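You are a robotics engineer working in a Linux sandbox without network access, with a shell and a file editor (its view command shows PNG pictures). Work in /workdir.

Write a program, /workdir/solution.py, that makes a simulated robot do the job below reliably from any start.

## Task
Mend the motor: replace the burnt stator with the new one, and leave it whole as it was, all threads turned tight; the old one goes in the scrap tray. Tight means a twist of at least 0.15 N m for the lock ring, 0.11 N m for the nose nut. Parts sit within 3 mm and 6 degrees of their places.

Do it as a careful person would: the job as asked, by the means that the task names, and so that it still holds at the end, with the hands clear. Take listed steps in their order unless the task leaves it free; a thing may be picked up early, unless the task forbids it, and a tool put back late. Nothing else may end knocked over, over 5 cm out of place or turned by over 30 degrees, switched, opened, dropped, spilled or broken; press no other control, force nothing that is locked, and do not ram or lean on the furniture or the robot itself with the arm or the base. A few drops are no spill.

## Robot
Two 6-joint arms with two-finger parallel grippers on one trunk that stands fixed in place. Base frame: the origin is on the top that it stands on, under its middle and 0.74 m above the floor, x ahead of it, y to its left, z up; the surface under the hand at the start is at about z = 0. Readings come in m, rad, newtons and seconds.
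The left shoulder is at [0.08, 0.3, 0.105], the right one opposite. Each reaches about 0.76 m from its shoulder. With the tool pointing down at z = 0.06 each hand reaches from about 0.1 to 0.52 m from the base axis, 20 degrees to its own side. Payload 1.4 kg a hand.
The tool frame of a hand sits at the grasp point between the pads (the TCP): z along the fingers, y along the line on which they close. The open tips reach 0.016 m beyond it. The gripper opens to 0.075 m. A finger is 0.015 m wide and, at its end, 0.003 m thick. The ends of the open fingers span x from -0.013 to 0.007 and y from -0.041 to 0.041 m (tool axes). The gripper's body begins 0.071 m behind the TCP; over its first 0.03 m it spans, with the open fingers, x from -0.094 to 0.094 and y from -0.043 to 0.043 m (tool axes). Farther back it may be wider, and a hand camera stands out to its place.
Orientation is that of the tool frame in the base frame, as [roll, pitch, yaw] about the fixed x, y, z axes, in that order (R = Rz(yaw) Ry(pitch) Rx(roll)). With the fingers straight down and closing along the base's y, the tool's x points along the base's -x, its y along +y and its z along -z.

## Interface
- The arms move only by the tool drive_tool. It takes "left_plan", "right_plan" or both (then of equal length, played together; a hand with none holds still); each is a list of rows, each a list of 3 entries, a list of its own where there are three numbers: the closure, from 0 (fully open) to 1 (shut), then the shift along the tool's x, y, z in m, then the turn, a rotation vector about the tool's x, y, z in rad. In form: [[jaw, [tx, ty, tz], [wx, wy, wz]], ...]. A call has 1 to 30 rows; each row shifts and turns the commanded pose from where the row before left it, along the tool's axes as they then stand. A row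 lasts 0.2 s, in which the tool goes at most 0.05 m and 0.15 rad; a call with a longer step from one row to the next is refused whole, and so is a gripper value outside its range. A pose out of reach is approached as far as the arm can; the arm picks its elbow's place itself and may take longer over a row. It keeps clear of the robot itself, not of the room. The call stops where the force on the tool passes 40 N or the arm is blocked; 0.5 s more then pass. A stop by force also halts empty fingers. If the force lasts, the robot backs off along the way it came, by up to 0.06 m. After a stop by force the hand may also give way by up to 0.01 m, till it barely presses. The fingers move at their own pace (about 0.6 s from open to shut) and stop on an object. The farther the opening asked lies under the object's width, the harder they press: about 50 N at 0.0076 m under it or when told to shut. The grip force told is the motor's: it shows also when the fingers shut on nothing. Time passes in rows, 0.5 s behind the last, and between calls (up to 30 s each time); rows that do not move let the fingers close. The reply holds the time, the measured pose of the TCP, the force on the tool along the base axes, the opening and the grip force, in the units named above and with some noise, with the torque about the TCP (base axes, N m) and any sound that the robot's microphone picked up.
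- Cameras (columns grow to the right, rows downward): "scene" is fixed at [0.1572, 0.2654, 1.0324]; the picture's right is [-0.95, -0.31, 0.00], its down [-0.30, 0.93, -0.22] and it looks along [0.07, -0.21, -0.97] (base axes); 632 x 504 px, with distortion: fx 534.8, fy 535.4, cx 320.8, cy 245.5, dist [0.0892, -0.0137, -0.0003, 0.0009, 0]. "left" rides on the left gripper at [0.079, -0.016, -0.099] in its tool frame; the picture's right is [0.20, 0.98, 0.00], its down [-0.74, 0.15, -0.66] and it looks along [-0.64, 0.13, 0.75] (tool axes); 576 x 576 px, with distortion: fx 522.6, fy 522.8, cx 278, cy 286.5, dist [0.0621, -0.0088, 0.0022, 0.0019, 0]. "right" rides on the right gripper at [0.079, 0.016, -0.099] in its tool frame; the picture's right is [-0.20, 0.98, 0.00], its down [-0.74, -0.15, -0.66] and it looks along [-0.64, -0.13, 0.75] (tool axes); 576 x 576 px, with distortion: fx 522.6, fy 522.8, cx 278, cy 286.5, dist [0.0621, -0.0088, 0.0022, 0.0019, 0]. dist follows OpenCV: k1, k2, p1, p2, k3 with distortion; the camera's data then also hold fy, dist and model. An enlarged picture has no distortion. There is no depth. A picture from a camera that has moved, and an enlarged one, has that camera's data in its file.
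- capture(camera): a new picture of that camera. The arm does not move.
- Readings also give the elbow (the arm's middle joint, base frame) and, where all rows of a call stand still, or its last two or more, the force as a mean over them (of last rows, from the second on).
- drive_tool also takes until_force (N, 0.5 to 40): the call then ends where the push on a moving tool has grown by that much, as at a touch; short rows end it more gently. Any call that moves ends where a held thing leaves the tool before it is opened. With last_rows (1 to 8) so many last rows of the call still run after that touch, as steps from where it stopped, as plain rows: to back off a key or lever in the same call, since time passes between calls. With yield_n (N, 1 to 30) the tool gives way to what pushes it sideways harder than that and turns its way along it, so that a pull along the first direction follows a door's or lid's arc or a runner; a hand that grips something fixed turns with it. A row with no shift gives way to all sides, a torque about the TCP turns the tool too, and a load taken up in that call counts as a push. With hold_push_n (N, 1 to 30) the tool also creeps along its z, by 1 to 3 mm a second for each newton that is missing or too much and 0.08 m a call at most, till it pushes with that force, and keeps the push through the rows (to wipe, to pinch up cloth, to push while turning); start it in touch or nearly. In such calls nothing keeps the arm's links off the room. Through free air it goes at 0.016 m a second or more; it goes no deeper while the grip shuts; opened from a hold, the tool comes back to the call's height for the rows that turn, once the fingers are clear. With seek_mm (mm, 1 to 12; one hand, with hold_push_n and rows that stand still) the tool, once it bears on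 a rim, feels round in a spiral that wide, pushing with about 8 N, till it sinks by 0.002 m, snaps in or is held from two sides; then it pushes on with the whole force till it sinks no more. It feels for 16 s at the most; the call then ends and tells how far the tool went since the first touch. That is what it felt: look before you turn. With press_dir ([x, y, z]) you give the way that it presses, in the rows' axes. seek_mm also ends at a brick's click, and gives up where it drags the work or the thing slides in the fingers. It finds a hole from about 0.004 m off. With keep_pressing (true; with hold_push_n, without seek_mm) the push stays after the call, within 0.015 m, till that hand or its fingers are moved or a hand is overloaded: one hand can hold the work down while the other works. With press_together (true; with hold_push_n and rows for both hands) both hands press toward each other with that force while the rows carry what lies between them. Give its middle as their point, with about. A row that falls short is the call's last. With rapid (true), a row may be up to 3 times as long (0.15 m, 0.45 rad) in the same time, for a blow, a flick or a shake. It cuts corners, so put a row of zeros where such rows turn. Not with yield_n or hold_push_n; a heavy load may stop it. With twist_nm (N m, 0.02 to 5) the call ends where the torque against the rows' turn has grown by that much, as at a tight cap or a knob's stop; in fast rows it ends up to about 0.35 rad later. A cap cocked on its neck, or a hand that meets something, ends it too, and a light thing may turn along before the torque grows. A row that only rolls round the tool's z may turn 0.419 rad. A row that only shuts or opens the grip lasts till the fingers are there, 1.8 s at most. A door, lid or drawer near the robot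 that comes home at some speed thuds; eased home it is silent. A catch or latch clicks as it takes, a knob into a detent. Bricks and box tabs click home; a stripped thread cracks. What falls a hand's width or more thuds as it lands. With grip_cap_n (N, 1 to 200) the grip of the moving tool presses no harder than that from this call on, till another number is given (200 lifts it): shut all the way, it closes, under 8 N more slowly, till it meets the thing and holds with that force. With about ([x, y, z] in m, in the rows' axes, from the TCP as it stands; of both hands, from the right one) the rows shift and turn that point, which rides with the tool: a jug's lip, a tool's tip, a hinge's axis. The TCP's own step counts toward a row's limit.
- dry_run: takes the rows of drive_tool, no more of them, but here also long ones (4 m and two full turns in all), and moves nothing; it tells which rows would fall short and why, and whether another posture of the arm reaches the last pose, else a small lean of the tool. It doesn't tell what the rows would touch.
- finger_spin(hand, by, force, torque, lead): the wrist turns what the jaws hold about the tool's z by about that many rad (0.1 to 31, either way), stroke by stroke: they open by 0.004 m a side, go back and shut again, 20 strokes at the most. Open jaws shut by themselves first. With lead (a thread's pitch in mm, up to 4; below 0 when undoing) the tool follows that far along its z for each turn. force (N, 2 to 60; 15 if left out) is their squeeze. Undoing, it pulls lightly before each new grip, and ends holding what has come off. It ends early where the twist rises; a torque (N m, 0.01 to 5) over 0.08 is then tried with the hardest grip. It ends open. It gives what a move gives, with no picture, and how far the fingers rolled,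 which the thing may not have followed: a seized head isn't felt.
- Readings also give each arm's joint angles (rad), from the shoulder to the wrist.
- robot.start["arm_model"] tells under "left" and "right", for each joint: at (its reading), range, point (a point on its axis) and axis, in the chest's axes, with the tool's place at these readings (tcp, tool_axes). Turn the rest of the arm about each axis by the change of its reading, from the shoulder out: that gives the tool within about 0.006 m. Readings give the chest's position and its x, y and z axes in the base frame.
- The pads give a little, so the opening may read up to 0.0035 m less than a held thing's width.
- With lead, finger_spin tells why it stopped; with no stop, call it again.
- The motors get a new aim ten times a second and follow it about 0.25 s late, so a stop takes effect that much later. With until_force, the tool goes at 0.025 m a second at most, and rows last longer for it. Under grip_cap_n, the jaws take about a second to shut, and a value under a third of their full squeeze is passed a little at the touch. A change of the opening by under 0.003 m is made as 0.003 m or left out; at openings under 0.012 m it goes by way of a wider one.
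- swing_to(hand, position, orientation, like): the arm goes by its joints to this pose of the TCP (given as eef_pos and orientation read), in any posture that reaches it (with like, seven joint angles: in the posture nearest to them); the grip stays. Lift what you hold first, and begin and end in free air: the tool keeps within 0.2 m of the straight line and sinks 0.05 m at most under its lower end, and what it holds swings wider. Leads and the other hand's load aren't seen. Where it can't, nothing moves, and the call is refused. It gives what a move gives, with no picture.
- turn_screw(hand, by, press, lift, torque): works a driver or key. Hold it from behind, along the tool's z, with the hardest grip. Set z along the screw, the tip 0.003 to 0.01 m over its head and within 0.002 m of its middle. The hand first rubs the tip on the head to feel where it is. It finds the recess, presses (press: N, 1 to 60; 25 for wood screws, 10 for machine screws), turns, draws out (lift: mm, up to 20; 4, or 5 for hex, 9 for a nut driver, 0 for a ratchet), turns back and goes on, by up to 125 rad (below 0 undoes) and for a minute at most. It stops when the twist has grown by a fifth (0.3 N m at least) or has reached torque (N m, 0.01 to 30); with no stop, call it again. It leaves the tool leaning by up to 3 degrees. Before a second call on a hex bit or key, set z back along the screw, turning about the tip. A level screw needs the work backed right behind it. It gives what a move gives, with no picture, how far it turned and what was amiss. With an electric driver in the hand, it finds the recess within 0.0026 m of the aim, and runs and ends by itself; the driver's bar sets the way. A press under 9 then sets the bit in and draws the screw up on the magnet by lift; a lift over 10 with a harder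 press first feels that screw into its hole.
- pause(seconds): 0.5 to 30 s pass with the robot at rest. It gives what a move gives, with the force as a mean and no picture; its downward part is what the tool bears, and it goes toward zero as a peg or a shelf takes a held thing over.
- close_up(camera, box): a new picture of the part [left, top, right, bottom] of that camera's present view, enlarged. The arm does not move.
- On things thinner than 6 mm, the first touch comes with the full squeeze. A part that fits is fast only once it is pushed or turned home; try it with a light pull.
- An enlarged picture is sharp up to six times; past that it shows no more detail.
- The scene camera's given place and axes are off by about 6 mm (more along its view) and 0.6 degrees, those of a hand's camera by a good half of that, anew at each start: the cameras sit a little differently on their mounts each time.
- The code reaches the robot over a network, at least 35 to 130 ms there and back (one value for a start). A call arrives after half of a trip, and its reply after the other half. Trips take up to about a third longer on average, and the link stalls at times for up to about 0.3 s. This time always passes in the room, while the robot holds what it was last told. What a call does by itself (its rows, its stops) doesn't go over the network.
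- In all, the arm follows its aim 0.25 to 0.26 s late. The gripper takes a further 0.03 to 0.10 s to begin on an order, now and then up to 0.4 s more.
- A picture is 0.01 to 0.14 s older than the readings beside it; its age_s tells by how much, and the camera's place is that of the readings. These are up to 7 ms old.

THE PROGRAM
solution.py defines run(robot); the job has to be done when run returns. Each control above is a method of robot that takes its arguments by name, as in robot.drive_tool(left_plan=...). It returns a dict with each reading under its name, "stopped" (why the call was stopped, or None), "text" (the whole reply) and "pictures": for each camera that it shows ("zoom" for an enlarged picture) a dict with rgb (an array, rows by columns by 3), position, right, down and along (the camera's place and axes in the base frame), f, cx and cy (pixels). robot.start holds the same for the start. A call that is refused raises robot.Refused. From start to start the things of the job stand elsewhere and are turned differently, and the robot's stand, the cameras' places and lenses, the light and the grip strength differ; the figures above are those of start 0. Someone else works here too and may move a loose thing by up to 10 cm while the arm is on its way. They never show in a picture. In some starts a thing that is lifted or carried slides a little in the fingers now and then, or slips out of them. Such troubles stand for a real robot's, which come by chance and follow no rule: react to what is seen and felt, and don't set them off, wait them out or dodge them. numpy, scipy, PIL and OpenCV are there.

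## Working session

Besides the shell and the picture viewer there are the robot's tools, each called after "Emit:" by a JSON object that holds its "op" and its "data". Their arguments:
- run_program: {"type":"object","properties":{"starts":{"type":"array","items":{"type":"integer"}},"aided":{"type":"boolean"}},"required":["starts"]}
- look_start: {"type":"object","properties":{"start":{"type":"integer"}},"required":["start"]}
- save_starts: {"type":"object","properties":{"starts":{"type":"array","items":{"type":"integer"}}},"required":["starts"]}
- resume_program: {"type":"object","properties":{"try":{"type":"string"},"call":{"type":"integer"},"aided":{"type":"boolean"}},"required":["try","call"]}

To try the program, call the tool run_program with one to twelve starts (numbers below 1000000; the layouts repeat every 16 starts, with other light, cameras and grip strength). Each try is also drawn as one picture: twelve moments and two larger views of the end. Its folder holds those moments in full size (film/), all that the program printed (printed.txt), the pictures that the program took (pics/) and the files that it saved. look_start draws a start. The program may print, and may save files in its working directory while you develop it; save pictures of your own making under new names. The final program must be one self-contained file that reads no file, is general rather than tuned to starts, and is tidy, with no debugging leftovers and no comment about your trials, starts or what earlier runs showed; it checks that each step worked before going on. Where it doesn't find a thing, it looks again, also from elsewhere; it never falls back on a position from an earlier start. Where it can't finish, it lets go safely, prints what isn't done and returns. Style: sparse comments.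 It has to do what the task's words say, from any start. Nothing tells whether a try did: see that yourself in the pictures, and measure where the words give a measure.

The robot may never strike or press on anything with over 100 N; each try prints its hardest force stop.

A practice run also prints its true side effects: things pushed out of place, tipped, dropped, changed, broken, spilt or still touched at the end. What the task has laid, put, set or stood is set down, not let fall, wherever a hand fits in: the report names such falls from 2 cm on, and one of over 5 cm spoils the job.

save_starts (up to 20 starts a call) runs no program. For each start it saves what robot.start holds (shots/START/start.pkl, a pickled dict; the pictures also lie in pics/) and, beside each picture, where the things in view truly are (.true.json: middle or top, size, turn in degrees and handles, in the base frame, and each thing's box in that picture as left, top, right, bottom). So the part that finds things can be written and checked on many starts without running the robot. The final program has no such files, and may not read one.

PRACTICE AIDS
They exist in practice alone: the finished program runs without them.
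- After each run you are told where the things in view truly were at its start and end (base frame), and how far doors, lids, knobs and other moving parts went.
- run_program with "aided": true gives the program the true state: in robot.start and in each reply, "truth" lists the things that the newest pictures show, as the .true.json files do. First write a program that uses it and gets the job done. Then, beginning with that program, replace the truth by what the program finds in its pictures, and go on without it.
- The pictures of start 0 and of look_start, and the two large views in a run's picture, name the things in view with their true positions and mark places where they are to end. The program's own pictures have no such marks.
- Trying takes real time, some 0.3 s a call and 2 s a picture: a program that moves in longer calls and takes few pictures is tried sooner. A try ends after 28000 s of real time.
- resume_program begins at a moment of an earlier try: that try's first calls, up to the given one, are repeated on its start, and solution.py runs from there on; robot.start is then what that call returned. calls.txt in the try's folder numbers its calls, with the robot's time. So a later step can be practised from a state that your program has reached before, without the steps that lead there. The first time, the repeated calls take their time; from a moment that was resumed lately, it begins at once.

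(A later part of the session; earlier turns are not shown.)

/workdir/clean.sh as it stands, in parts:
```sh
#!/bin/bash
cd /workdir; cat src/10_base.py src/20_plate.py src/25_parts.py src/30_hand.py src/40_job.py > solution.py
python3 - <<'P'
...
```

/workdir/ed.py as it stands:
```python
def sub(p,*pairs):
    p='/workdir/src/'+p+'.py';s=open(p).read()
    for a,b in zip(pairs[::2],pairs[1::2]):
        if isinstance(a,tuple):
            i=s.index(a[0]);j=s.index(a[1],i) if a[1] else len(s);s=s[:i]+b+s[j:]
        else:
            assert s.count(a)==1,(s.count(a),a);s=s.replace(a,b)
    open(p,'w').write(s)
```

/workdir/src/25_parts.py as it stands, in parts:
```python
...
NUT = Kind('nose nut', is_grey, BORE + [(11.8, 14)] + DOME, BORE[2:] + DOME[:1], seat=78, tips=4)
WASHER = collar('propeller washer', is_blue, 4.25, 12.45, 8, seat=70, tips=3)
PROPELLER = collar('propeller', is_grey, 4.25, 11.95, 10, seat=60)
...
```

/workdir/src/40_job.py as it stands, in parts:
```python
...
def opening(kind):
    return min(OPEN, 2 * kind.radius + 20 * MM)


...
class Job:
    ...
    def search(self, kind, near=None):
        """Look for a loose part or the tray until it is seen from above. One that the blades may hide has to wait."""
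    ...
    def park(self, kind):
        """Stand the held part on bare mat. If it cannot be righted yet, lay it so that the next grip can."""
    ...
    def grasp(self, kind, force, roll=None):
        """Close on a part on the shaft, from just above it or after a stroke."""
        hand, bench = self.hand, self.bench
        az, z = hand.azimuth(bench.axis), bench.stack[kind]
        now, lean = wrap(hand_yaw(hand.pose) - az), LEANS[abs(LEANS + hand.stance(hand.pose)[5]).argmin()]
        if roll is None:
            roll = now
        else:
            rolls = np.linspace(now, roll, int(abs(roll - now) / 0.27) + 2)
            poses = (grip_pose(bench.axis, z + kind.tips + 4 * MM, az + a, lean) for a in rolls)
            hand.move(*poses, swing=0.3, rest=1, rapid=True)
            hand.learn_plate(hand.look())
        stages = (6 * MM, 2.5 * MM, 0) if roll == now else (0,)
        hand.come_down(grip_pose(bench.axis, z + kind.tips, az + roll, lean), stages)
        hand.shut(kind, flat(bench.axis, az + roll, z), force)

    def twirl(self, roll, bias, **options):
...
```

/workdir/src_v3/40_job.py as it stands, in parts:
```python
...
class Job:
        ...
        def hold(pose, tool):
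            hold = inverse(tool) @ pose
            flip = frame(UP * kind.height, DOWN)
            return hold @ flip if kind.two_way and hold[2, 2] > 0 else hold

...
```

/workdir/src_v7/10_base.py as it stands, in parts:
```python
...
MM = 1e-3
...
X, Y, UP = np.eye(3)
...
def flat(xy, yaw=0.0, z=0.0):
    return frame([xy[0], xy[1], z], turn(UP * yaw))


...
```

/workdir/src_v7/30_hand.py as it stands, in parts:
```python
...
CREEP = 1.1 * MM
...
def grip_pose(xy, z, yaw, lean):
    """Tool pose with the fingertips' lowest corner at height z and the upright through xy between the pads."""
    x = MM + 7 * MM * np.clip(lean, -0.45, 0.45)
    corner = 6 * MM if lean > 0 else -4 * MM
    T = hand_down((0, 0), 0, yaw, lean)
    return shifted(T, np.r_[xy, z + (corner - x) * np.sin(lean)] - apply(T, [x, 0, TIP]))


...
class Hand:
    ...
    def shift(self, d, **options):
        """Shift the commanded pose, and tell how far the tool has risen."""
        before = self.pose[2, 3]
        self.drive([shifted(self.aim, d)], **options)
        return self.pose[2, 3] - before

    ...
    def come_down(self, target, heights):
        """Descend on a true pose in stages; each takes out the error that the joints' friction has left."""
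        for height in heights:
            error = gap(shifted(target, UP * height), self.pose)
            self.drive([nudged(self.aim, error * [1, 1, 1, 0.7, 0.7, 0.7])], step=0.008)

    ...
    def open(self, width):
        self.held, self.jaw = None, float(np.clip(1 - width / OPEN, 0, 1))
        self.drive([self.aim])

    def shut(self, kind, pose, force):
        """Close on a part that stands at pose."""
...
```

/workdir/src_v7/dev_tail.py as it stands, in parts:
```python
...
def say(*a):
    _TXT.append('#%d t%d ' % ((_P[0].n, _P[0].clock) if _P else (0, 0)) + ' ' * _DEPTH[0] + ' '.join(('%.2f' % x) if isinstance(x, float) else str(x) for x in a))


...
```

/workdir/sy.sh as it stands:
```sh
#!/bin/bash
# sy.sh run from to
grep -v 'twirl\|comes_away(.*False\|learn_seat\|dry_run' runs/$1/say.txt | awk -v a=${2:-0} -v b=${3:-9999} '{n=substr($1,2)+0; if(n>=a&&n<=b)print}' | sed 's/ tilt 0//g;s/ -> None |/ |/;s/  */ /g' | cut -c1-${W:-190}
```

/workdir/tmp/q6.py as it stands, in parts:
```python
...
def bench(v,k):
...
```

View /workdir/tmp/m.png

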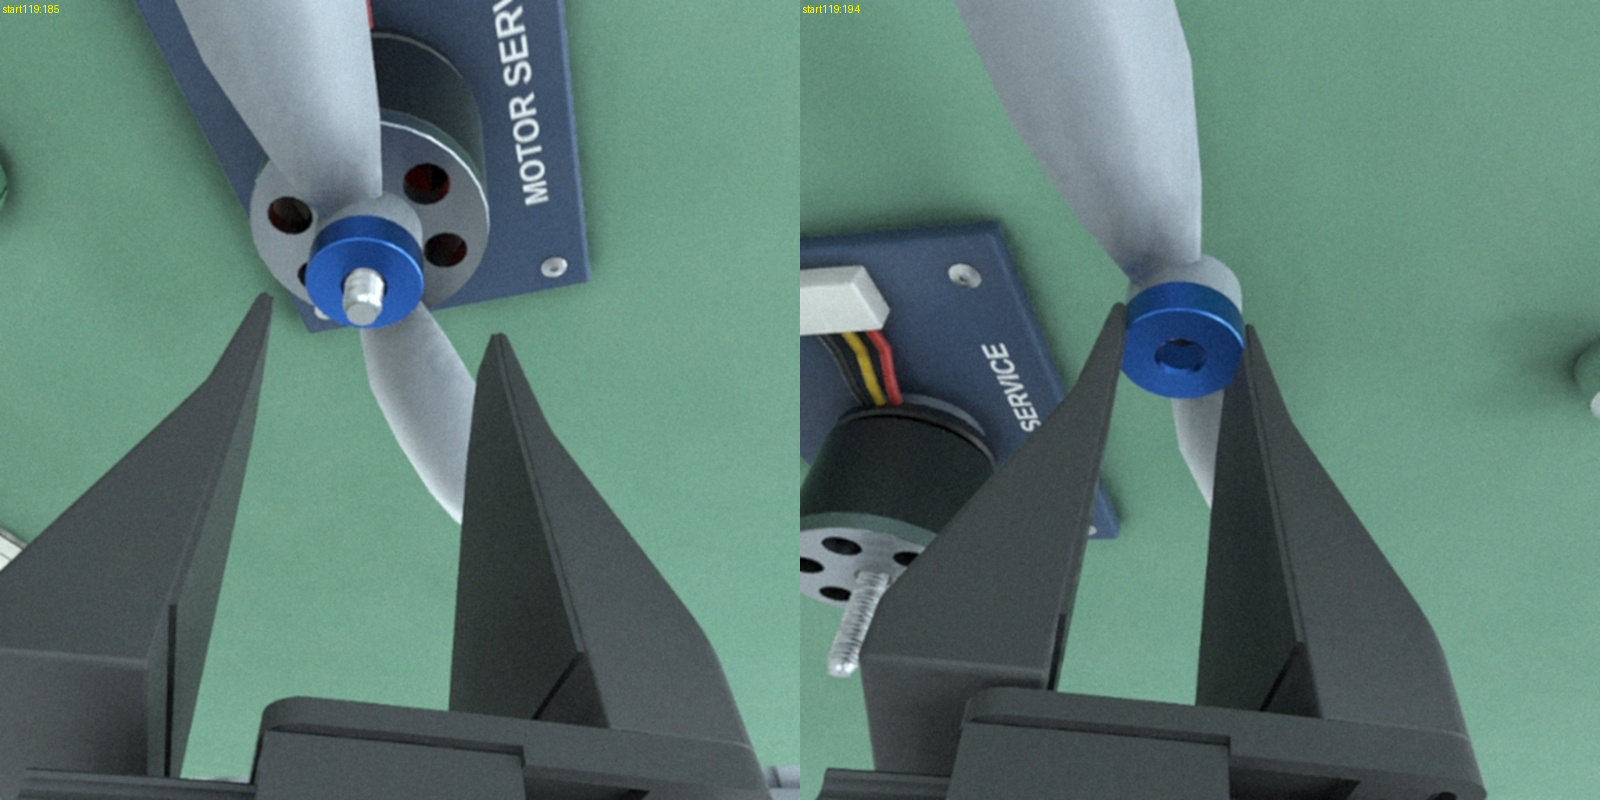

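```bash
cd /workdir; cat > tmp/q7.py <<'E'
import glob,re,collections,numpy as np
D=collections.defaultdict(list)
for f in sorted(glob.glob('runs/03[0-9]_*/say.txt')):
    for l in open(f):
        m=re.search(r'#(\d+).* shut\((\w+) T\[\s*([-\d.]+)\s+([-\d.]+)\s+([-\d.]+)\s*\].*-> None \| tcp\[\s*([-\d.]+)\s+([-\d.]+)\s+([-\d.]+)\s*\] r([-\d.]+) l([-\d.]+) w([\d.]+).*hold\[\s*([-\d.]+)\s+([-\d.]+)\s+([-\d.]+)',l)
        if m and abs(float(m[6]))<5 and abs(float(m[7]))<5:
            lean=float(m[10]); corner=6 if lean>0 else -4
            tip=float(m[8])-16*np.cos(lean)-corner*np.sin(lean)
            D[m[2]].append((round(tip-float(m[5]),1),f[5:-8],m[1],lean))
for k,v in D.items():
    a=np.array([x[0] for x in v]);print(k,len(a),'mean %.2f sd %.2f'%(a.mean(),a.std()),sorted(v)[:4],sorted(v)[-2:])
E
python3 tmp/q7.py; python3 - <<'E'
import pickle
L=pickle.load(open('/workdir/runs/039_start119/log.pkl','rb'))
print(type(L),L[186].keys() if isinstance(L[186],dict) else [type(x) for x in L[186]])
E
```

```text
nut 1098 mean 4.66 sd 0.95 [(np.float64(-0.8), '031_start103', '151', 0.22), (np.float64(-0.4), '031_start103', '142', 0.22), (np.float64(-0.0), '031_start103', '106', 0.22), (np.float64(0.1), '031_start103', '133', 0.22)] [(np.float64(6.8), '034_start114', '696', -0.0), (np.float64(6.9), '039_start151', '133', 0.22)]
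washer 63 mean 2.45 sd 1.32 [(np.float64(-0.2), '039_start119', '190', 0.14), (np.float64(0.9), '034_start117', '144', -0.0), (np.float64(1.0), '031_start106', '145', -0.0), (np.float64(1.1), '030_start82', '144', -0.0)] [(np.float64(6.9), '031_start103', '189', 0.16), (np.float64(7.3), '039_start167', '180', 0.15)]
propeller 62 mean 2.05 sd 0.90 [(np.float64(0.7), '031_start97', '160', -0.0), (np.float64(0.8), '030_start85', '162', 0.0), (np.float64(0.8), '031_start101', '162', 0.0), (np.float64(1.0), '030_start81', '163', -0.0)] [(np.float64(4.2), '038_start119', '594', 0.16), (np.float64(6.0), '039_start151', '230', 0.16)]
bell 58 mean 9.62 sd 0.98 [(np.float64(6.8), '038_start120', '230', 0.07), (np.float64(8.0), '034_start107', '181', -0.01), (np.float64(8.1), '034_start97', '180', 0.07), (np.float64(8.2), '030_start81', '194', 0.07)] [(np.float64(11.6), '039_start151', '249', 0.22), (np.float64(12.6), '039_start167', '217', 0.23)]
spacer 56 mean 1.29 sd 0.99 [(np.float64(-0.1), '030_start85', '199', -0.0), (np.float64(0.3), '034_start97', '198', -0.01), (np.float64(0.3), '038_start124', '215', -0.0), (np.float64(0.4), '031_start98', '199', 0.0)] [(np.float64(4.5), '039_start151', '268', 0.15), (np.float64(4.9), '031_start103', '247', 0.15)]
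ring 583 mean 3.49 sd 0.69 [(np.float64(1.3), '039_start129', '545', -0.0), (np.float64(1.6), '034_start110', '659', 0.01), (np.float64(1.6), '034_start117', '454', -0.01), (np.float64(1.7), '038_start125', '226', 0.0)] [(np.float64(5.8), '031_start103', '466', 0.14), (np.float64(5.9), '039_start151', '447', 0.15)]
stator 58 mean 2.13 sd 0.89 [(np.float64(0.4), '030_start81', '289', -0.01), (np.float64(0.7), '030_start83', '279', -0.0), (np.float64(1.0), '030_start86', '274', 0.0), (np.float64(1.0), '034_start113', '291', -0.01)] [(np.float64(4.0), '031_start103', '321', 0.15), (np.float64(5.1), '039_start167', '312', 0.16)]
<class 'list'> [<class 'int'>, <class 'str'>, <class 'dict'>, <class 'dict'>]
```

```bash
cd /workdir; cat > tmp/q8.py <<'E'
import pickle,sys,numpy as np
from scipy.spatial.transform import Rotation as Ro
for a in sys.argv[1:]:
    r,n=a.split(':');n=int(n)
    L=pickle.load(open('/workdir/runs/%s/log.pkl'%r,'rb'));print(a)
    prev=None
    for i,name,kw,rep in L:
        if n-6<=i<=n and 'left_eef_pos' in rep:
            p=np.array(rep['left_eef_pos'])*1e3;R=Ro.from_euler('xyz',rep['left_orientation']).as_matrix()
            if name=='drive_tool' and prev is not None:
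                d=sum(np.array(x[1]) for x in kw['left_plan'])*1e3
                print(i,len(kw['left_plan']),'cmd',(R@d).round(1),'got',(p-prev).round(1),'z',p[2].round(1),'F',rep['left_contact_force'],'q',np.round(rep['left_joint angles'],3)[[1,3,4]])
            prev=p
E
python3 tmp/q8.py 039_start119:190 039_start167:180 031_start103:189 039_start151:230 034_start117:144 038_start120:230
```

```text
039_start119:190
186 2 cmd [ -1.3  -3.7 -10.4] got [ -2.2  -4.7 -12.2] z 94.4 F [0.0, -0.1, 0.5] q [0.744 0.911 1.319]
187 1 cmd [ 1.   0.9 -1.8] got [ 2.3  0.9 -2. ] z 92.4 F [3.7, -1.8, 2.0] q [0.744 0.92  1.306]
188 1 cmd [-1.1  0.4 -2.2] got [-1.8 -0.2 -5.7] z 86.7 F [2.7, -1.0, 0.9] q [0.742 0.944 1.292]
189 1 cmd [0.  0.  1.1] got [ 0.   0.2 -0.1] z 86.6 F [-0.1, 0.0, -1.7] q [0.744 0.942 1.293]
190 1 cmd [0. 0. 0.] got [0.3 0.  0.3] z 86.9 F [1.0, -0.9, 0.4] q [0.742 0.942 1.292]
039_start167:180
176 1 cmd [-0.8 -1.5 -7.6] got [ 0.2 -1.3 -6.4] z 97.7 F [0.6, -1.3, 1.7] q [0.752 0.883 1.337]
177 1 cmd [-0.9 -0.3 -4.7] got [-1.5 -0.6 -7.4] z 90.3 F [3.9, -2.2, 2.1] q [0.742 0.932 1.302]
178 1 cmd [0.6 0.3 0.2] got [ 0.5 -0.4  2.8] z 93.1 F [-1.6, 1.9, -0.4] q [0.742 0.918 1.311]
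179 1 cmd [-0.  -0.   1.1] got [ 0.  -0.1  0.1] z 93.2 F [-0.9, 1.0, -1.0] q [0.742 0.918 1.311]
180 1 cmd [0. 0. 0.] got [0.6 0.8 1.6] z 94.8 F [-1.2, 1.0, 0.0] q [0.742 0.913 1.316]
031_start103:189
185 2 cmd [ -0.9  -0.3 -12. ] got [ -0.8   0.3 -18.4] z 90.6 F [8.1, -4.3, 3.1] q [0.754 0.909 1.321]
186 1 cmd [ 0.  -0.7  2.9] got [-0.6  0.2  2.6] z 93.2 F [3.8, -1.4, 0.8] q [0.749 0.906 1.326]
187 1 cmd [ 0.6 -0.9 -2.2] got [ 1.1 -1.1 -0.6] z 92.6 F [2.6, -1.6, 1.3] q [0.738 0.925 1.304]
188 1 cmd [ 0.  -0.   1.1] got [0.2 0.4 0.5] z 93.1 F [3.3, -1.9, 0.2] q [0.738 0.925 1.306]
189 1 cmd [0. 0. 0.] got [-0.6 -0.5  1.9] z 95.0 F [-1.2, 0.8, 0.0] q [0.737 0.922 1.311]
039_start151:230
226 2 cmd [ 1.8  2.2 -8.7] got [ 1.8  1.2 -9. ] z 85.3 F [3.1, -2.1, 1.7] q [0.726 0.974 1.285]
227 1 cmd [ 0.3  1.3 -3.2] got [-0.6  0.9 -2.6] z 82.7 F [8.4, -4.5, 2.6] q [0.716 1.004 1.265]
228 1 cmd [ 0.9  0.4 -3. ] got [ 1.5  0.9 -1.2] z 81.5 F [4.7, -3.6, 1.7] q [0.716 1.009 1.257]
229 1 cmd [-0.   0.   1.1] got [ 0.   0.  -0.4] z 81.1 F [-2.3, 0.8, -0.9] q [0.717 1.007 1.257]
230 1 cmd [0. 0. 0.] got [ 2.2 -0.8  2.2] z 83.3 F [-1.4, 1.4, 0.4] q [0.719 0.995 1.258]
034_start117:144
140 2 cmd [ -0.8  -3.  -12.1] got [ -1.2  -2.8 -13.2] z 93.1 F [0.2, 0.1, 1.3] q [0.37  1.517 1.286]
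141 1 cmd [ 0.2 -0.1 -2.3] got [ 0.9 -0.1 -2.8] z 90.3 F [-3.3, 2.1, 0.2] q [0.379 1.517 1.281]
142 1 cmd [-0.6  0.  -1.9] got [-1.3 -0.8 -5.4] z 84.9 F [-3.8, 1.8, -1.6] q [0.38  1.538 1.262]
143 1 cmd [-0.  -0.   1.1] got [0.  0.2 0.2] z 85.1 F [0.1, -0.7, -0.5] q [0.379 1.538 1.262]
144 1 cmd [0. 0. 0.] got [0.4 0.4 1.2] z 86.3 F [-0.3, 0.5, -0.6] q [0.379 1.532 1.267]
038_start120:230
226 5 cmd [ -1.9  -2.1 -32.8] got [ -2.   -1.7 -33.3] z 54.2 F [-3.0, 3.0, 0.4] q [0.408 1.613 1.108]
227 1 cmd [-0.2 -0.1 -2.9] got [ 0.1  0.1 -2. ] z 52.2 F [3.4, -2.4, 1.4] q [0.407 1.621 1.098]
228 1 cmd [ 0.4  0.9 -3.4] got [-1.2 -0.3 -5. ] z 47.2 F [-3.1, 3.1, -1.3] q [0.414 1.63  1.087]
229 1 cmd [-0.  -0.   1.1] got [0.  0.  0.2] z 47.4 F [-1.4, 0.9, 0.0] q [0.414 1.63  1.087]
230 1 cmd [0. 0. 0.] got [ 0.5  0.3 -1.7] z 45.7 F [-1.1, 0.1, 0.0] q [0.422 1.628 1.087]
```

```bash
cd /workdir; cat > tmp/e_119c.py <<'E'
import sys; sys.path.insert(0,'/workdir')
from ed import sub
sub('40_job',"""        stages = (6 * MM, 2.5 * MM, 0) if roll == now else (0,)
        hand.come_down(grip_pose(bench.axis, z + kind.tips, az + roll, lean), stages)
        hand.shut(kind, flat(bench.axis, az + roll, z), force)
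""","""        tool = grip_pose(bench.axis, z + kind.tips, az + roll, lean)
        hand.come_down(tool, (6 * MM, 2.5 * MM, 0) if roll == now else (0,))
        for tries_left in (2, 1, 0):
            hand.shut(kind, flat(bench.axis, az + roll, z), force)
            # Fingers that have settled too low take the part below as well; too high, they barely hold.
            error = (tool - hand.pose)[2, 3]
            if abs(error) < 2 * MM or not tries_left:
                return
            hand.open(opening(kind))
            hand.shift(UP * (error - CREEP))
""")
sub('25_parts',"seat=70, tips=3)","seat=70, tips=3.5)")
E
python3 tmp/e_119c.py; ./clean.sh; W=200 ./sy.sh 039_start130 660 830 | grep -v 'fetch\|put_on\|pick(' | cut -c1-185 | head -70
```

```text
1964 lines; over 120: 0 over 130: 0 max 120
#663 t927 sight(bell . [217.6 143.4] 0.02) -> T[217.5 144.1 -0.2] tilt 1 yaw -21 {[0.218, 0.142] z0.0 yaw 164.0 tilt 180 n663}
#665 t928 sight(bell . [217.7 144.2] 0.02) -> T[217.5 143.9 -0.2] yaw -21 {[0.218, 0.142] z0.0 yaw 164.0 tilt 180 n665}
#666 t928 sharpen(bell T[217.5 143.9 -0.2] yaw -21 .) -> (0.6158 T[217.7 144. -0.1] yaw -21) 
#671 t934 shut(bell T[217.7 144. -0.1] yaw -21 35) | tcp[-140.8 -66.4 25. ] r0.39 l-0.00 w53.2 foot[-141.7 -66. -0.1] hold[ 1. 0. 25.1] 0.1 tw0.02 
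#672 t935 offer(bell)
#675 t937 sharpen(bell T[358.5 208.4 95.7] yaw -14 . . 4 .) -> (0.6017 T[357.8 208.5 96.1] yaw -14) 
#675 t937 measure() | tcp[ -0.1 -1.9 121.7] r0.01 l0.01 w53.2 foot[-1.4 -1.1 96.1] hold[ 1.7 0.4 25.7] 0.2 tw0.04 
#679 t941 sharpen(bell T[359.7 209.7 63.7] tilt 1 yaw -15 . . 4 .) -> (0.6133 T[359.2 209.9 64.3] yaw -15) 
#679 t941 measure() | tcp[ 1.3 0.1 89.3] r0.00 l0.00 w53.2 foot[-0. 0.4 64.3] hold[ 1.5 -0.2 25. ] 0.1 tw-0.05 
#685 t949 feel_round(0.0025) | tcp[ 1.1 -0.6 79. ] r0.00 l0.02 w53.2 foot[-0. -0.6 53.9] hold[ 1.5 -0.2 25. ] 0.1 tw0.02 
#687 t953 feel_round(0.004) | tcp[ 1. -0.7 79. ] r0.00 l0.02 w53.2 foot[-0.1 -0.7 53.9] hold[ 1.5 -0.2 25. ] 0.1 tw-0.01 
#689 t960 feel_round(0.0055) | tcp[ 1.3 0.1 79. ] r0.00 l0.02 w53.2 foot[ 0.2 0.1 53.9] hold[ 1.5 -0.2 25. ] 0.1 tw0.04 
#690 t960 ** Mishap in press(0.023): the rotor bell does not go down the shaft | tcp[ 1. -0.5 79. ] r0.00 l0.02 w53.2 foot[-0.1 -0.5 53.9] hold[ 1.5 -0.2 25. ] 0.1 tw0.01
#690 t960 offer(bell)
#693 t961 sharpen(bell T[359.4 209.5 92.9] tilt 1 yaw -15 . . 4 .) -> (0.5865 T[359.6 209.3 93.7] tilt 1 yaw -15) 
#693 t961 measure() | tcp[ 1.1 0.1 117.5] r0.00 l0.00 w53.2 foot[ 0.4 -0.1 93.7] hold[ 0.7 -0.2 23.8] -0.0 tw-0.04 
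#697 t965 sharpen(bell T[360.8 209.3 65.5] tilt 1 yaw -15 . . 4 .) -> (0.5802 T[359.1 209.5 67. ] tilt 1 yaw -15) 
#697 t965 measure() | tcp[ 1. 0.3 91.4] r-0.00 l0.00 w53.2 foot[-0.1 0.2 67. ] hold[ 1.1 -0.2 24.5] -0.1 tw0.01 
#703 t973 feel_round(0.0025) | tcp[ 0.8 -0.1 78.5] r0.00 l0.01 w53.2 foot[-0.1 0.1 54.1] hold[ 1.1 -0.2 24.5] -0.1 tw-0.01 
#705 t977 feel_round(0.004) | tcp[ 0.9 -0.2 78.5] r0.00 l0.01 w53.2 foot[ 0.1 0.1 54.1] hold[ 1.1 -0.2 24.5] -0.1 tw0.00 
#707 t984 feel_round(0.0055) | tcp[ 1.2 0.3 78.6] r0.00 l0.01 w53.2 foot[ 0.3 0.6 54.2] hold[ 1.1 -0.2 24.5] -0.1 tw0.03 
#708 t985 ** Mishap in press(0.023): the rotor bell does not go down the shaft | tcp[ 1.1 0.2 78.5] r0.00 l0.01 w53.2 foot[ 0.2 0.5 54.1] hold[ 1.1 -0.2 24.5] -0.1 tw-0.02
#708 t985 park(bell)
#711 t987 still_bare(. bell T[219.5 148.4 0.2] yaw -42) -> True 
#718 t993 sight(bell . [220.5 147.5] 0.02) -> T[220.9 147.8 -0.5] tilt 1 yaw -41 {[0.222, 0.145] z0.0 yaw 144.0 tilt 180 n718}
#718 t993 set_down(bell T[220.5 147.7 24.6] tilt 180 yaw 136 0.074) | tcp[-137.6 -62. 78.9] r0.01 l-0.00 w74.0 tw-0.01 
#721 t995 sight(bell . [220.8 147.8] 0.02) -> T[221.8 146.7 -1.7] tilt 1 yaw -41 {[0.222, 0.145] z0.0 yaw 144.0 tilt 180 n721}
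#723 t996 sight(bell . [221.5 146.8] 0.02) -> T[222.7 146.6 -1.4] tilt 1 yaw -41 {[0.222, 0.145] z0.0 yaw 144.0 tilt 180 n723}
#724 t996 sharpen(bell T[222.7 146.6 -1.4] tilt 1 yaw -41 .) -> (0.5259 T[221.3 147.7 -0.2] yaw -41) 
#729 t1001 shut(bell T[221.3 147.7 -0.2] yaw -41 35) | tcp[-137.4 -62.4 24.7] r-0.00 l0.00 w53.2 foot[-138.2 -61.8 -0.2] hold[ 1. 0. 24.9] -0.2 tw0.01 
#730 t1002 offer(bell)
#733 t1005 sharpen(bell T[360.2 208.2 97. ] tilt 1 yaw -14 . . 4 .) -> (0.6008 T[358.7 208.6 97.1] yaw -14) 
#733 t1005 measure() | tcp[ 1. -1.2 122.9] r0.00 l0.00 w53.2 foot[-0.5 -0.6 97.1] hold[ 1.7 0.2 25.8] 0.1 tw-0.04 
#737 t1008 sharpen(bell T[360.3 209.3 65.4] tilt 3 yaw -14 . . 4 .) -> (0.5943 T[358.9 209.2 66.6] yaw -14) 
#737 t1008 measure() | tcp[ 1.4 -0.4 91.3] r0.00 l0.00 w53.2 foot[-0.3 -0.1 66.6] hold[ 1.8 -0.2 24.8] 0.1 tw-0.02 
#743 t1017 feel_round(0.0025) | tcp[ 1.8 -0.4 78.5] r0.00 l0.01 w53.2 foot[ 0.3 -0.2 53.7] hold[ 1.8 -0.2 24.8] 0.1 tw-0.01 
#745 t1022 feel_round(0.004) | tcp[ 1.7 -0.2 78.5] r0.00 l0.01 w53.2 foot[ 0.2 -0. 53.7] hold[ 1.8 -0.2 24.8] 0.1 tw0.01 
#747 t1028 feel_round(0.0055) | tcp[ 1.8 0.1 78.5] r0.00 l0.01 w53.2 foot[ 0.3 0.4 53.7] hold[ 1.8 -0.2 24.8] 0.1 tw-0.02 
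#748 t1029 ** Mishap in press(0.023): the rotor bell does not go down the shaft | tcp[ 1.8 0.2 78.4] r0.00 l0.01 w53.2 foot[ 0.3 0.5 53.6] hold[ 1.8 -0.2 24.8] 0.1 tw0.02
#748 t1029 offer(bell)
#751 t1030 sharpen(bell T[360.2 210. 92.3] tilt 1 yaw -14 . . 4 .) -> (0.5961 T[359.6 210.2 93.1] yaw -14) 
#751 t1030 measure() | tcp[ 1.3 0.9 118. ] r-0.00 l0.00 w53.2 foot[ 0.3 1. 93.1] hold[ 1. -0.2 24.9] -0.0 tw0.02 
#755 t1033 sharpen(bell T[359.7 209.3 68.1] tilt 1 yaw -14 . . 4 .) -> (0.5788 T[358.9 209.6 68.7] yaw -14) 
#755 t1033 measure() | tcp[ 1.2 0.1 93.5] r0.00 l0.00 w53.2 foot[-0.3 0.5 68.7] hold[ 1.6 -0. 24.7] 0.0 tw0.01 
#761 t1042 feel_round(0.0025) | tcp[ 1.8 -0.6 78.8] r-0.00 l0.01 w53.2 foot[ 0.4 -0.2 54.1] hold[ 1.6 -0. 24.7] 0.0 tw-0.01 
#763 t1046 feel_round(0.004) | tcp[ 1.9 0.2 78.9] r-0.00 l0.01 w53.2 foot[ 0.7 0.8 54.2] hold[ 1.6 -0. 24.7] 0.0 tw-0.02 
#765 t1052 feel_round(0.0055) | tcp[ 1.9 -0. 78.8] r-0.00 l0.00 w53.2 foot[ 0.5 0.6 54.1] hold[ 1.6 -0. 24.7] 0.0 tw0.03 
#766 t1053 ** Mishap in press(0.023): the rotor bell does not go down the shaft | tcp[ 1.9 -0. 78.8] r-0.00 l0.00 w53.2 foot[ 0.5 0.6 54.1] hold[ 1.6 -0. 24.7] 0.0 tw0.04
#766 t1053 park(bell)
#769 t1056 still_bare(. bell T[219.5 148.4 0.1] yaw -41) -> True 
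#776 t1062 sight(bell . [220.7 147. ] 0.02) -> T[221.2 147.1 -0.9] tilt 1 yaw -41 {[0.222, 0.144] z0.0 yaw 144.0 tilt 180 n776}
#776 t1062 set_down(bell T[220.7 147.3 24.8] tilt 180 yaw 136 0.074) | tcp[-139.3 -61. 76.9] r0.01 l-0.00 w74.2 tw0.00 
#779 t1063 sight(bell . [221. 147.2] 0.02) -> T[221.9 146.8 -1.1] tilt 1 yaw -41 {[0.222, 0.144] z0.0 yaw 144.0 tilt 180 n779}
#781 t1064 sight(bell . [221.7 146.7] 0.02) -> T[222.3 146. -1.5] tilt 1 yaw -41 {[0.222, 0.144] z0.0 yaw 144.0 tilt 180 n781}
#782 t1064 sharpen(bell T[222.3 146. -1.5] tilt 1 yaw -41 .) -> (0.5659 T[221.1 147. -0.1] yaw -41) 
#787 t1070 shut(bell T[221.1 147. -0.1] yaw -41 35) | tcp[-138. -63.3 25.7] r0.01 l-0.00 w53.2 foot[-138.7 -62.7 -0.1] hold[ 0.9 0. 25.8] -0.3 tw0.03 
#788 t1071 offer(bell)
#791 t1074 sharpen(bell T[359.9 207.4 96.5] tilt 1 yaw -14 . . 4 .) -> (0.6057 T[357.8 207.9 97.6] yaw -14) 
#791 t1074 measure() | tcp[ 0.5 -2. 124. ] r0.01 l0.00 w53.2 foot[-1.5 -1.3 97.6] hold[ 2.1 0.1 26.4] 0.1 tw-0.01 
#795 t1077 sharpen(bell T[360.8 208.7 65.8] yaw -14 . . 4 .) -> (0.5899 T[359.8 208.9 66.7] yaw -14) 
#795 t1077 measure() | tcp[ 2.1 -0.8 92. ] r0.00 l-0.00 w53.2 foot[ 0.5 -0.2 66.7] hold[ 1.7 0.1 25.3] -0.1 tw-0.01 
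#801 t1086 feel_round(0.0025) | tcp[ 1.5 -0.4 79.6] r0.00 l0.02 w53.2 foot[ 0.4 0. 54.3] hold[ 1.7 0.1 25.3] -0.1 tw-0.03 
#803 t1090 feel_round(0.004) | tcp[ 1.4 -0.5 79.4] r0.00 l0.02 w53.2 foot[ 0.3 -0. 54.1] hold[ 1.7 0.1 25.3] -0.1 tw-0.01 
#805 t1096 feel_round(0.0055) | tcp[ 1.8 -0.3 79.5] r0.00 l0.01 w53.2 foot[ 0.6 0.2 54.1] hold[ 1.7 0.1 25.3] -0.1 tw-0.03 
#806 t1097 ** Mishap in press(0.023): the rotor bell does not go down the shaft | tcp[ 1.7 -0.5 79.5] r0.00 l0.01 w53.2 foot[ 0.5 0. 54.1] hold[ 1.7 0.1 25.3] -0.1 tw0.03
#806 t1097 offer(bell)
#809 t1098 sharpen(bell T[361.6 208.5 92.9] tilt 1 yaw -14 . . 4 .) -> (0.5803 T[361.2 208.9 93.6] yaw -14) 
#809 t1098 measure() | tcp[ 2.9 -1.3 118.9] r0.00 l0.00 w53.2 foot[ 1.9 -0.2 93.6] hold[ 1.3 0.7 25.3] -0.1 tw-0.03 
#813 t1102 sharpen(bell T[360.5 208.4 65.1] yaw -14 . . 4 .) -> (0.5725 T[359.1 208.6 66.2] yaw -14) 
#813 t1102 measure() | tcp[ 1.4 -0.5 92. ] r0.00 l0.00 w53.2 foot[-0.2 -0.4 66.2] hold[ 1.6 -0.3 25.8] -0.1 tw-0.01 
```

```bash
cd /workdir; W=200 ./sy.sh 039_start130 218 262 | grep  'bell' | grep -v 'fetch\|put_on\|pick(' | cut -c1-175 | head -24; echo ...;  W=200 ./sy.sh 039_start130 813 1010 | grep -v 'fetch\|put_on\|feel_round\|measure\|sharpen' | cut -c1-175 | head -50
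```

```text
#218 t319 @@ DROP rotor bell lean 0.98 | tcp[-141.3 -56.9 73.4] r-1.01 l0.95 w53.2 foot[-145.5 -78. 57.9] hold[ 0.3 0. 26.6] -0.1 tw0.02
#219 t320 ** Mishap in park(bell): the part slipped out of the fingers | tcp[-140.9 -57. 73.3] r-1.01 l0.95 w75.0 tw0.03
#219 t320 recover(bell)
#220 t321 search(bell [218.6 152.5])
#223 t325 sight(bell . [218.6 152.5] 0.12) -> T[234.1 232.3 30.8] tilt 34 yaw 171 {[0.236, 0.228] z-0.003 yaw -168.0 tilt 163 n223}
#232 t340 study(bell . T[234.1 232.3 30.8] tilt 34 yaw 171) -> ((0.6892 0.6631 0.5256 0.5042) T[232.7 237.8 2.7] tilt 15 yaw 3) {[0.236, 0.228] z-0.003 yaw -168.0 tilt 163 n23
#232 t340 take_off(bell)
#235 t359 sight(bell . [235.5 234.1] 0.02) -> T[234.3 235.4 2.3] tilt 15 yaw 3 {[0.236, 0.228] z-0.003 yaw -168.0 tilt 163 n235}
#237 t360 sight(bell . [237.5 231.9] 0.02) -> T[233.4 234.5 3.9] tilt 16 yaw 3 {[0.236, 0.228] z-0.003 yaw -168.0 tilt 163 n237}
#238 t360 sharpen(bell T[233.4 234.5 3.9] tilt 16 yaw 3 .) -> (0.5521 T[231.6 234.6 5.7] tilt 16 yaw 3) 
#243 t366 shut(bell T[231.6 234.6 5.7] tilt 16 yaw 3 35) | tcp[-125.6 22.1 34. ] r0.42 l-0.00 w53.2 foot[-127.7 22. 5.7] hold[ 2.1 0. 28.3] 11.7 tw0.01 
#244 t367 park(bell)
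#247 t370 still_bare(. bell T[219.6 148.5 0.1] yaw -20) -> True 
#253 t375 sight(bell . [215.8 145.5] 0.02) -> T[217.5 143.2 -1. ] tilt 1 yaw -21 {[0.218, 0.142] z0.0 yaw 164.0 tilt 180 n253}
#253 t375 set_down(bell T[216.2 149.8 28.3] tilt 168 yaw 159 0.074) | tcp[-153.7 -57. 82.4] r0.42 l0.19 w74.2 tw-0.02 
...
#824 t1121 ** Mishap in press(0.023): the rotor bell does not go down the shaft | tcp[ 1.7 0.1 79.4] r0.00 l0.01 w53.2 foot[ 0.2 0.2 53.6] hold[ 1.6 -0.3 25.8] -0.1 tw0.02
#824 t1121 park(bell)
#827 t1124 still_bare(. bell T[219.5 148.4 0.1] yaw -41) -> True 
#834 t1130 sight(bell . [219.8 146.5] 0.02) -> T[220.7 145.5 -1.7] tilt 1 yaw -40 {[0.221, 0.143] z0.0 yaw 145.0 tilt 180 n831}
#834 t1130 set_down(bell T[221. 147.5 25.9] tilt 180 yaw 136 0.074) | tcp[-138.8 -62.7 78.9] r0.02 l-0.00 w74.2 tw-0.01 
#834 t1130 pick(bell .)
#837 t1131 sight(bell . [220.6 145.7] 0.02) -> T[221.2 145.8 34.2] tilt 180 yaw 180 {[0.221, 0.143] z0.0 yaw 145.0 tilt 180 n831}
#839 t1133 sight(bell . [221.2 145.7] 0.02) -> T[221.1 145.6 34.7] tilt 180 yaw 180 {[0.221, 0.143] z0.0 yaw 145.0 tilt 180 n831}
#845 t1138 shut(bell T[221. 145.7 35. ] tilt 180 yaw 180 35) | tcp[-137.2 -64.5 23.9] r-0.00 l-0.00 w53.2 foot[-138.4 -63.3 35. ] hold[ 1.7 0. -11. ] 179.9 tw0.02 
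#846 t1139 offer(bell)
#846 t1139 park(bell)
#849 t1144 still_bare(. bell T[219.6 148.4 36. ] tilt 180 yaw 95) -> True 
#856 t1149 sight(bell . [218. 148.9] 0.02) -> T[217.9 148. 34.8] tilt 179 yaw 95 {[0.221, 0.145] z0.0 yaw 59.0 tilt 180 n853}
#856 t1149 set_down(bell T[218.5 147.1 25. ] tilt 180 yaw 51 0.074) | tcp[-143.3 -60.2 76.1] r-1.49 l0.01 w74.2 tw-0.01 
#856 t1149 ** Mishap in offer(bell): the rotor bell needs another grip | tcp[-143.3 -60.2 76.1] r-1.49 l0.01 w74.2 tw-0.01
#856 t1149 recover(bell)
#857 t1150 search(bell [217.9 148. ])
#860 t1154 sight(bell . [217.9 148. ] 0.12) -> T[221.3 149.1 33. ] tilt 179 yaw 95 {[0.221, 0.145] z0.0 yaw 59.0 tilt 180 n853}
#869 t1164 study(bell . T[221.3 149.1 33. ] tilt 179 yaw 95) -> ((0.7961 0.7869 0.7636 0.762) T[219.8 147.8 32.6] tilt 179 yaw -95) {[0.221, 0.145] z0.0 yaw 59.0 tilt 180 n853
#869 t1164 pick(bell .)
#876 t1181 sight(bell . [220. 147.8] 0.02) -> T[219.5 144.9 33.5] tilt 178 yaw -95 {[0.221, 0.145] z0.0 yaw 59.0 tilt 180 n853}
#878 t1182 sight(bell . [218.9 145.1] 0.02) -> T[220.4 143.7 34.1] tilt 177 yaw -95 {[0.221, 0.145] z0.0 yaw 59.0 tilt 180 n853}
#884 t1189 shut(bell T[219.6 147.1 35.4] tilt 178 yaw -95 35) | tcp[-143.8 -53.1 23.6] r-0.60 l0.89 w53.2 foot[-141.6 -62.2 35.4] hold[-15.1 0. -0.1] -128.5 tw0.03 
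#885 t1190 park(bell)
#888 t1195 still_bare(. bell T[193.6 148.3 27. ] tilt 90 yaw 51) -> True 
#894 t1200 sight(bell . [203. 161.6] 0.02) -> T[190.9 144.9 29.6] tilt 90 yaw 52 {[0.203, 0.155] z-0.011 yaw -39.0 tilt 90 n894}
#894 t1200 set_down(bell T[201.2 157.5 36.3] tilt 142 yaw 51 0.074) | tcp[-184.8 -83. 95.6] r-1.27 l-0.66 w74.2 tw-0.06 
#894 t1200 pick(bell .)
#899 t1205 sight(bell . [202. 159.] 0.02) -> T[187.6 144.4 26.9] tilt 91 yaw 52 {[0.203, 0.155] z-0.011 yaw -39.0 tilt 90 n899}
#901 t1207 sight(bell . [198.6 158.6] 0.02) -> T[189.4 144.4 26.8] tilt 91 yaw 52 {[0.203, 0.155] z-0.011 yaw -39.0 tilt 90 n901}
#907 t1213 shut(bell T[189.3 144.4 26.8] tilt 91 yaw 52 35) | tcp[-156.1 -43.8 35.2] r-1.29 l0.68 w53.2 foot[-167.4 -65.9 26.8] hold[-14. 0. 22.2] -51.9 tw-0.02 
#908 t1214 park(bell)
#915 t1222 still_bare(. bell T[194.5 125.6 4.7] tilt 10 yaw 60) -> True 
#921 t1227 sight(bell . [195.6 128. ] 0.02) -> T[198.4 128. 2.2] tilt 1 yaw 0 {[0.2, 0.125] z0.0 yaw -96.0 n921}
#921 t1227 set_down(bell T[191.3 122.7 30.6] tilt 138 yaw 42 0.074) | tcp[-204.2 -119.1 91. ] r-1.25 l-0.74 w74.0 tw-0.09 
#921 t1227 pick(bell .)
#924 t1232 sight(bell . [198.3 128.3] 0.02) -> T[198. 127.3 0.1] tilt 1 yaw 0 {[0.2, 0.125] z0.0 yaw -96.0 n924}
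#926 t1233 sight(bell . [197.9 127.6] 0.02) -> T[197.6 127.5 0.3] tilt 1 yaw -0 {[0.2, 0.125] z0.0 yaw -96.0 n926}
#932 t1238 shut(bell T[197.7 127.9 0.7] tilt 1 yaw -0 35) | tcp[-162.5 -81.3 26.2] r-1.55 l0.00 w52.8 foot[-161.9 -80.7 0.7] hold[ 0.9 0. 25.5] -0.3 tw-0.01 
#933 t1239 offer(bell)
#939 t1249 plate True [ 0.3 1.8 0. -0. -0. 0.2] [359.3 209. 46.3]
#946 t1256 press(0.023) | tcp[ 2.8 -0.7 49. ] r0.00 l0.00 w52.8 foot[ 0.4 0.1 22.9] hold[ 2.6 -0.1 26.1] -0.0 tw0.01 
#950 t1259 level_on_shaft(bell .) -> 0.02331 {[0.361, 0.205] z0.023 yaw 28.0 n950}
#950 t1259 pick(propeller .)
#955 t1270 sight(propeller . [359.2 412.8] 0.02) -> None {[0.321, 0.499] z0.0 yaw -47.0 n955}
#955 t1270 ** Mishap in pick(propeller .): the propeller is not where it was | tcp[ -3.2 205.5 65.6] r1.95 l0.01 w43.6 tw0.03
#955 t1270 recover(propeller)
#956 t1272 search(propeller [359.1 412.9])
#959 t1276 sight(propeller . [359.1 412.9] 0.12) -> T[316.5 501.1 4.1] yaw 134 {[0.321, 0.499] z0.0 yaw -47.0 n959}
#960 t1276 pick(propeller .)
```

```bash
cd /workdir; cat > tmp/e_130.py <<'E'
import sys; sys.path.insert(0,'/workdir')
from ed import sub
sub('40_job',"""                    if step == self.put_on and attempt % 2 == 0:
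                        self.park(kind)
""","""                    if step == self.put_on and attempt % 2 == 0:
                        self.start_afresh(kind)
""","""    def recover(self, kind):
""","""    def start_afresh(self, kind):
        \"\"\"Put down a part that will not go on; one with unlike ends may be the wrong way up, so it is judged anew.\"\"\"
        self.park(kind)
        if not kind.two_way:
            self.search(kind, self.bench.places.pop(kind)[:2, 3])

    def recover(self, kind):
""")
E
python3 tmp/e_130.py; ./clean.sh; f='fetch\|put_on\|pick('; W=200 ./sy.sh 039_start151 505 560 | grep -v "$f" | cut -c1-175 | head -30; echo; W=200 ./sy.sh 039_start143 470 508 | grep -v "$f" | cut -c1-175 | head -16; echo;  W=200 ./sy.sh 039_start133 695 730 | grep -v "$f" | cut -c1-175 | head -16
```

```text
1970 lines; over 120: 0 over 130: 0 max 120
#507 t661 sight(spacer . [324.5 84.7] 0.02) -> T[322.2 83.7 -1.1] yaw -40 {[0.323, 0.087] z0.0 yaw 175.0 n507}
#509 t662 sight(spacer . [322.2 83.7] 0.02) -> T[322.7 84.2 -0.6] yaw -40 {[0.323, 0.087] z0.0 yaw 175.0 n509}
#510 t662 sharpen(spacer T[322.7 84.2 -0.6] yaw -40 .) -> (0.8181 T[321.7 84.3 0.2] yaw -40) 
#515 t667 shut(spacer T[321.7 84.3 0.2] yaw -40 35) | tcp[-128.8 -0.8 18.3] r0.01 l0.14 w14.6 foot[-127.7 -1.6 0.2] hold[ 1.2 0. 18.1] 8.7 tw0.00 
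#516 t668 offer(spacer)
#519 t671 sharpen(spacer T[450.7 85. 98.7] tilt 1 yaw -29 . . 4 .) -> (0.3537 T[453.3 82.8 94.5] tilt 5 yaw -29) 
#519 t671 measure() | tcp[ -1.5 0.1 118.5] r0.01 l0.16 w14.6 foot[ 4. -2.9 94.5] hold[-2.4 0. 24.7] 4.6 tw-0.02 
#525 t679 feel_round(0.0025) | tcp[ -4.7 2.8 104.3] r-0.00 l0.11 w14.6 foot[-0.3 0.3 80. ] hold[-2.4 0. 24.7] 4.6 tw0.00 
#527 t683 feel_round(0.004) | tcp[ -5. 2.2 104.2] r-0.00 l0.11 w14.6 foot[-0.6 -0.3 79.9] hold[-2.4 0. 24.7] 4.6 tw-0.02 
#529 t690 feel_round(0.0055) | tcp[ -4.7 2.2 104.2] r0.00 l0.11 w14.5 foot[-0.2 -0.3 79.9] hold[-2.4 0. 24.7] 4.6 tw-0.02 
#530 t690 ** Mishap in press(0.046): the brass spacer does not go down the shaft | tcp[ -4.7 2.2 104.1] r0.00 l0.11 w14.5 foot[-0.2 -0.3 79.8] hold[-2.4 0. 24.7] 4.6 tw-0.03
#530 t690 offer(spacer)
#530 t690 park(spacer)
#533 t693 still_bare(. spacer T[322.3 83.7 0. ] yaw -40) -> True 
#541 t699 sight(spacer . [320.9 82.1] 0.02) -> T[319.7 83.4 -1.6] tilt 1 yaw -40 {[0.32, 0.088] z0.0 yaw 173.0 n541}
#541 t699 set_down(spacer T[318.9 86.5 24.4] tilt 175 yaw 140 0.036) | tcp[-136.3 2.6 42. ] r0.01 l0.10 w35.5 tw-0.01 
#541 t699 ** Mishap in offer(spacer): the brass spacer needs another grip | tcp[-136.3 2.6 42. ] r0.01 l0.10 w35.5 tw-0.01
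#541 t699 recover(spacer)
#542 t700 search(spacer [319.7 83.4])
#545 t701 sight(spacer . [319.7 83.4] 0.12) -> T[319.1 85.5 0.9] tilt 1 yaw -40 {[0.32, 0.088] z0.0 yaw 173.0 n545}
#546 t701 sharpen(spacer T[319.1 85.5 0.9] tilt 1 yaw -40 .) -> (0.8746 T[318.4 85. 0.2] yaw -40) 
#549 t704 sight(spacer . [318.5 85. ] 0.02) -> T[319.3 84.6 -0. ] yaw -40 {[0.32, 0.088] z0.0 yaw 173.0 n549}
#551 t705 sight(spacer . [319.3 84.5] 0.02) -> T[319.1 83.9 -0.9] yaw -40 {[0.32, 0.088] z0.0 yaw 173.0 n551}
#552 t705 sharpen(spacer T[319.1 83.9 -0.9] yaw -40 .) -> (0.7985 T[318.3 84.4 0.4] tilt 1 yaw -40) 
#557 t711 shut(spacer T[318.3 84.4 0.4] tilt 1 yaw -40 35) | tcp[-131.5 -0.4 18.4] r0.00 l0.14 w14.6 foot[-130.8 -1. 0.4] hold[ 1.7 0. 18. ] 8.8 tw0.03 
#558 t712 offer(spacer)

#473 t520 shut(stator T[313.7 195. -2.4] yaw 0 35) | tcp[-16.9 93.4 15.6] r-0.38 l0.37 w41.0 foot[-14.9 91.5 -2.4] hold[ 4. 0. 17.8] 21.7 tw0.03 
#474 t521 offer(stator)
#477 t524 sharpen(stator T[327.8 104.4 97.3] tilt 1 yaw 7 . . 4 .) -> (0.697 T[327.9 104.3 97.5] tilt 1 yaw 7) 
#477 t524 measure() | tcp[ -4.1 3.6 116.1] r-0.02 l0.37 w41.0 foot[-0.4 1.9 97.5] hold[ 3. 0.6 18.7] 20.5 tw-0.03 
#481 t527 sharpen(stator T[326.9 102.3 54. ] tilt 1 yaw 8 . . 4 .) -> (0.6585 T[327. 102.2 54. ] yaw 8) 
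#481 t527 measure() | tcp[-3.6 1.5 73.2] r-0.00 l0.36 w41.0 foot[-1.1 -0.1 54. ] hold[ 3.9 -0.1 19. ] 20.6 tw-0.04 
#486 t535 feel_round(0.0025) | tcp[-0.4 1.4 63.8] r-0.00 l0.37 w41.0 foot[ 2.2 -0.7 44.7] hold[ 3.9 -0.1 19. ] 20.6 tw0.04 
#488 t539 feel_round(0.004) | tcp[ 0.2 1.4 63.5] r-0.00 l0.38 w40.8 foot[ 2.8 -0.8 44.4] hold[ 3.9 -0.1 19. ] 20.6 tw-0.02 
#490 t546 feel_round(0.0055) | tcp[-0.6 0.5 63.3] r0.00 l0.38 w40.8 foot[ 2. -1.7 44.3] hold[ 3.9 -0.1 19. ] 20.6 tw-0.04 
#491 t546 ** Mishap in press(0.022): the new stator does not go down the shaft | tcp[-0.4 0.7 63.2] r-0.00 l0.38 w40.8 foot[ 2.2 -1.5 44.1] hold[ 3.9 -0.1 19. ] 20.6 tw-0.03
#491 t546 offer(stator)
#494 t548 sharpen(stator T[326.2 105.8 92.3] tilt 6 yaw 8 . . 4 .) -> (0.6802 T[327. 105.4 92. ] tilt 5 yaw 8) 
#494 t548 measure() | tcp[ -3.1 4.1 110.9] r-0.01 l0.35 w40.8 foot[-1.2 3.1 92. ] hold[ 4.4 0.2 18.5] 24.5 tw-0.03 
#498 t551 sharpen(stator T[327.4 103.6 58.7] tilt 1 yaw 8 . . 4 .) -> (0.6925 T[327.1 103.9 58.2] tilt 1 yaw 8) 
#498 t551 measure() | tcp[-3.7 3.6 77.1] r0.00 l0.42 w40.8 foot[-1.1 1.7 58.2] hold[ 4.8 -0. 18.6] 24.3 tw0.02 
#504 t558 press(0.022) | tcp[-4.6 1.3 40.5] r0.00 l0.42 w40.8 foot[-2.1 -0.7 21.6] hold[ 4.8 -0. 18.6] 24.3 tw0.00 

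#699 t907 shut(washer T[342. 343.7 -0.5] yaw 5 35) | tcp[-18.2 137. 16.8] r1.55 l0.00 w22.3 foot[-18.1 136.3 -0.5] hold[ 0.7 0. 17.2] -0.3 tw0.02 
#700 t908 offer(washer)
#703 t915 sharpen(washer T[357.2 208.5 98.5] tilt 1 yaw -109 . . 4 .) -> (0.4266 T[355.7 208.9 98.5] tilt 6 yaw -109) 
#703 t915 measure() | tcp[ 0.3 0.2 115.4] r0.01 l-0.01 w22.0 foot[-3.8 1.5 98.5] hold[ 4.2 0.1 16.9] -5.9 tw0.01 
#709 t923 feel_round(0.0025) | tcp[ 6. -2.2 102.1] r-0.00 l-0.08 w22.0 foot[ 0.8 -0.4 85.6] hold[ 4.2 0.1 16.9] -5.9 tw0.03 
#711 t927 feel_round(0.004) | tcp[ 5.9 -2.1 101.9] r-0.00 l-0.08 w22.0 foot[ 0.7 -0.2 85.4] hold[ 4.2 0.1 16.9] -5.9 tw0.01 
#713 t933 feel_round(0.0055) | tcp[ 5.5 -2.5 101.9] r-0.01 l-0.08 w22.0 foot[ 0.3 -0.5 85.4] hold[ 4.2 0.1 16.9] -5.9 tw0.02 
#714 t934 ** Mishap in press(0.07): the propeller washer does not go down the shaft | tcp[ 5.5 -2.5 101.9] r-0.01 l-0.08 w22.0 foot[ 0.3 -0.5 85.4] hold[ 4.2 0.1 16.9] -5.9 tw
#714 t934 offer(washer)
#717 t937 sharpen(washer T[359.5 208.4 95.5] tilt 4 yaw -24 . . 4 .) -> (0.9397 T[359.3 207.9 96.4] tilt 4 yaw -24) 
#717 t937 measure() | tcp[ 0.9 4.7 112.8] r1.48 l-0.10 w22.0 foot[-0.2 0.5 96.4] hold[ 2.6 -0.6 16.7] -1.9 tw0.01 
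#722 t943 press(0.07) | tcp[ 0.6 2.3 85.9] r1.49 l-0.03 w22.0 foot[ 0.2 -0.9 69.2] hold[ 2.6 -0.6 16.7] -1.9 tw0.00 
#726 t945 level_on_shaft(washer .) -> 0.0688 {[0.361, 0.205] z0.07 yaw -178.0 n726}
#729 t948 sight(nut . [298.2 286.8] 0.02) -> T[302. 289.4 -2.5] yaw 109 {[0.302, 0.284] z0.0 yaw -54.0 n729}
```

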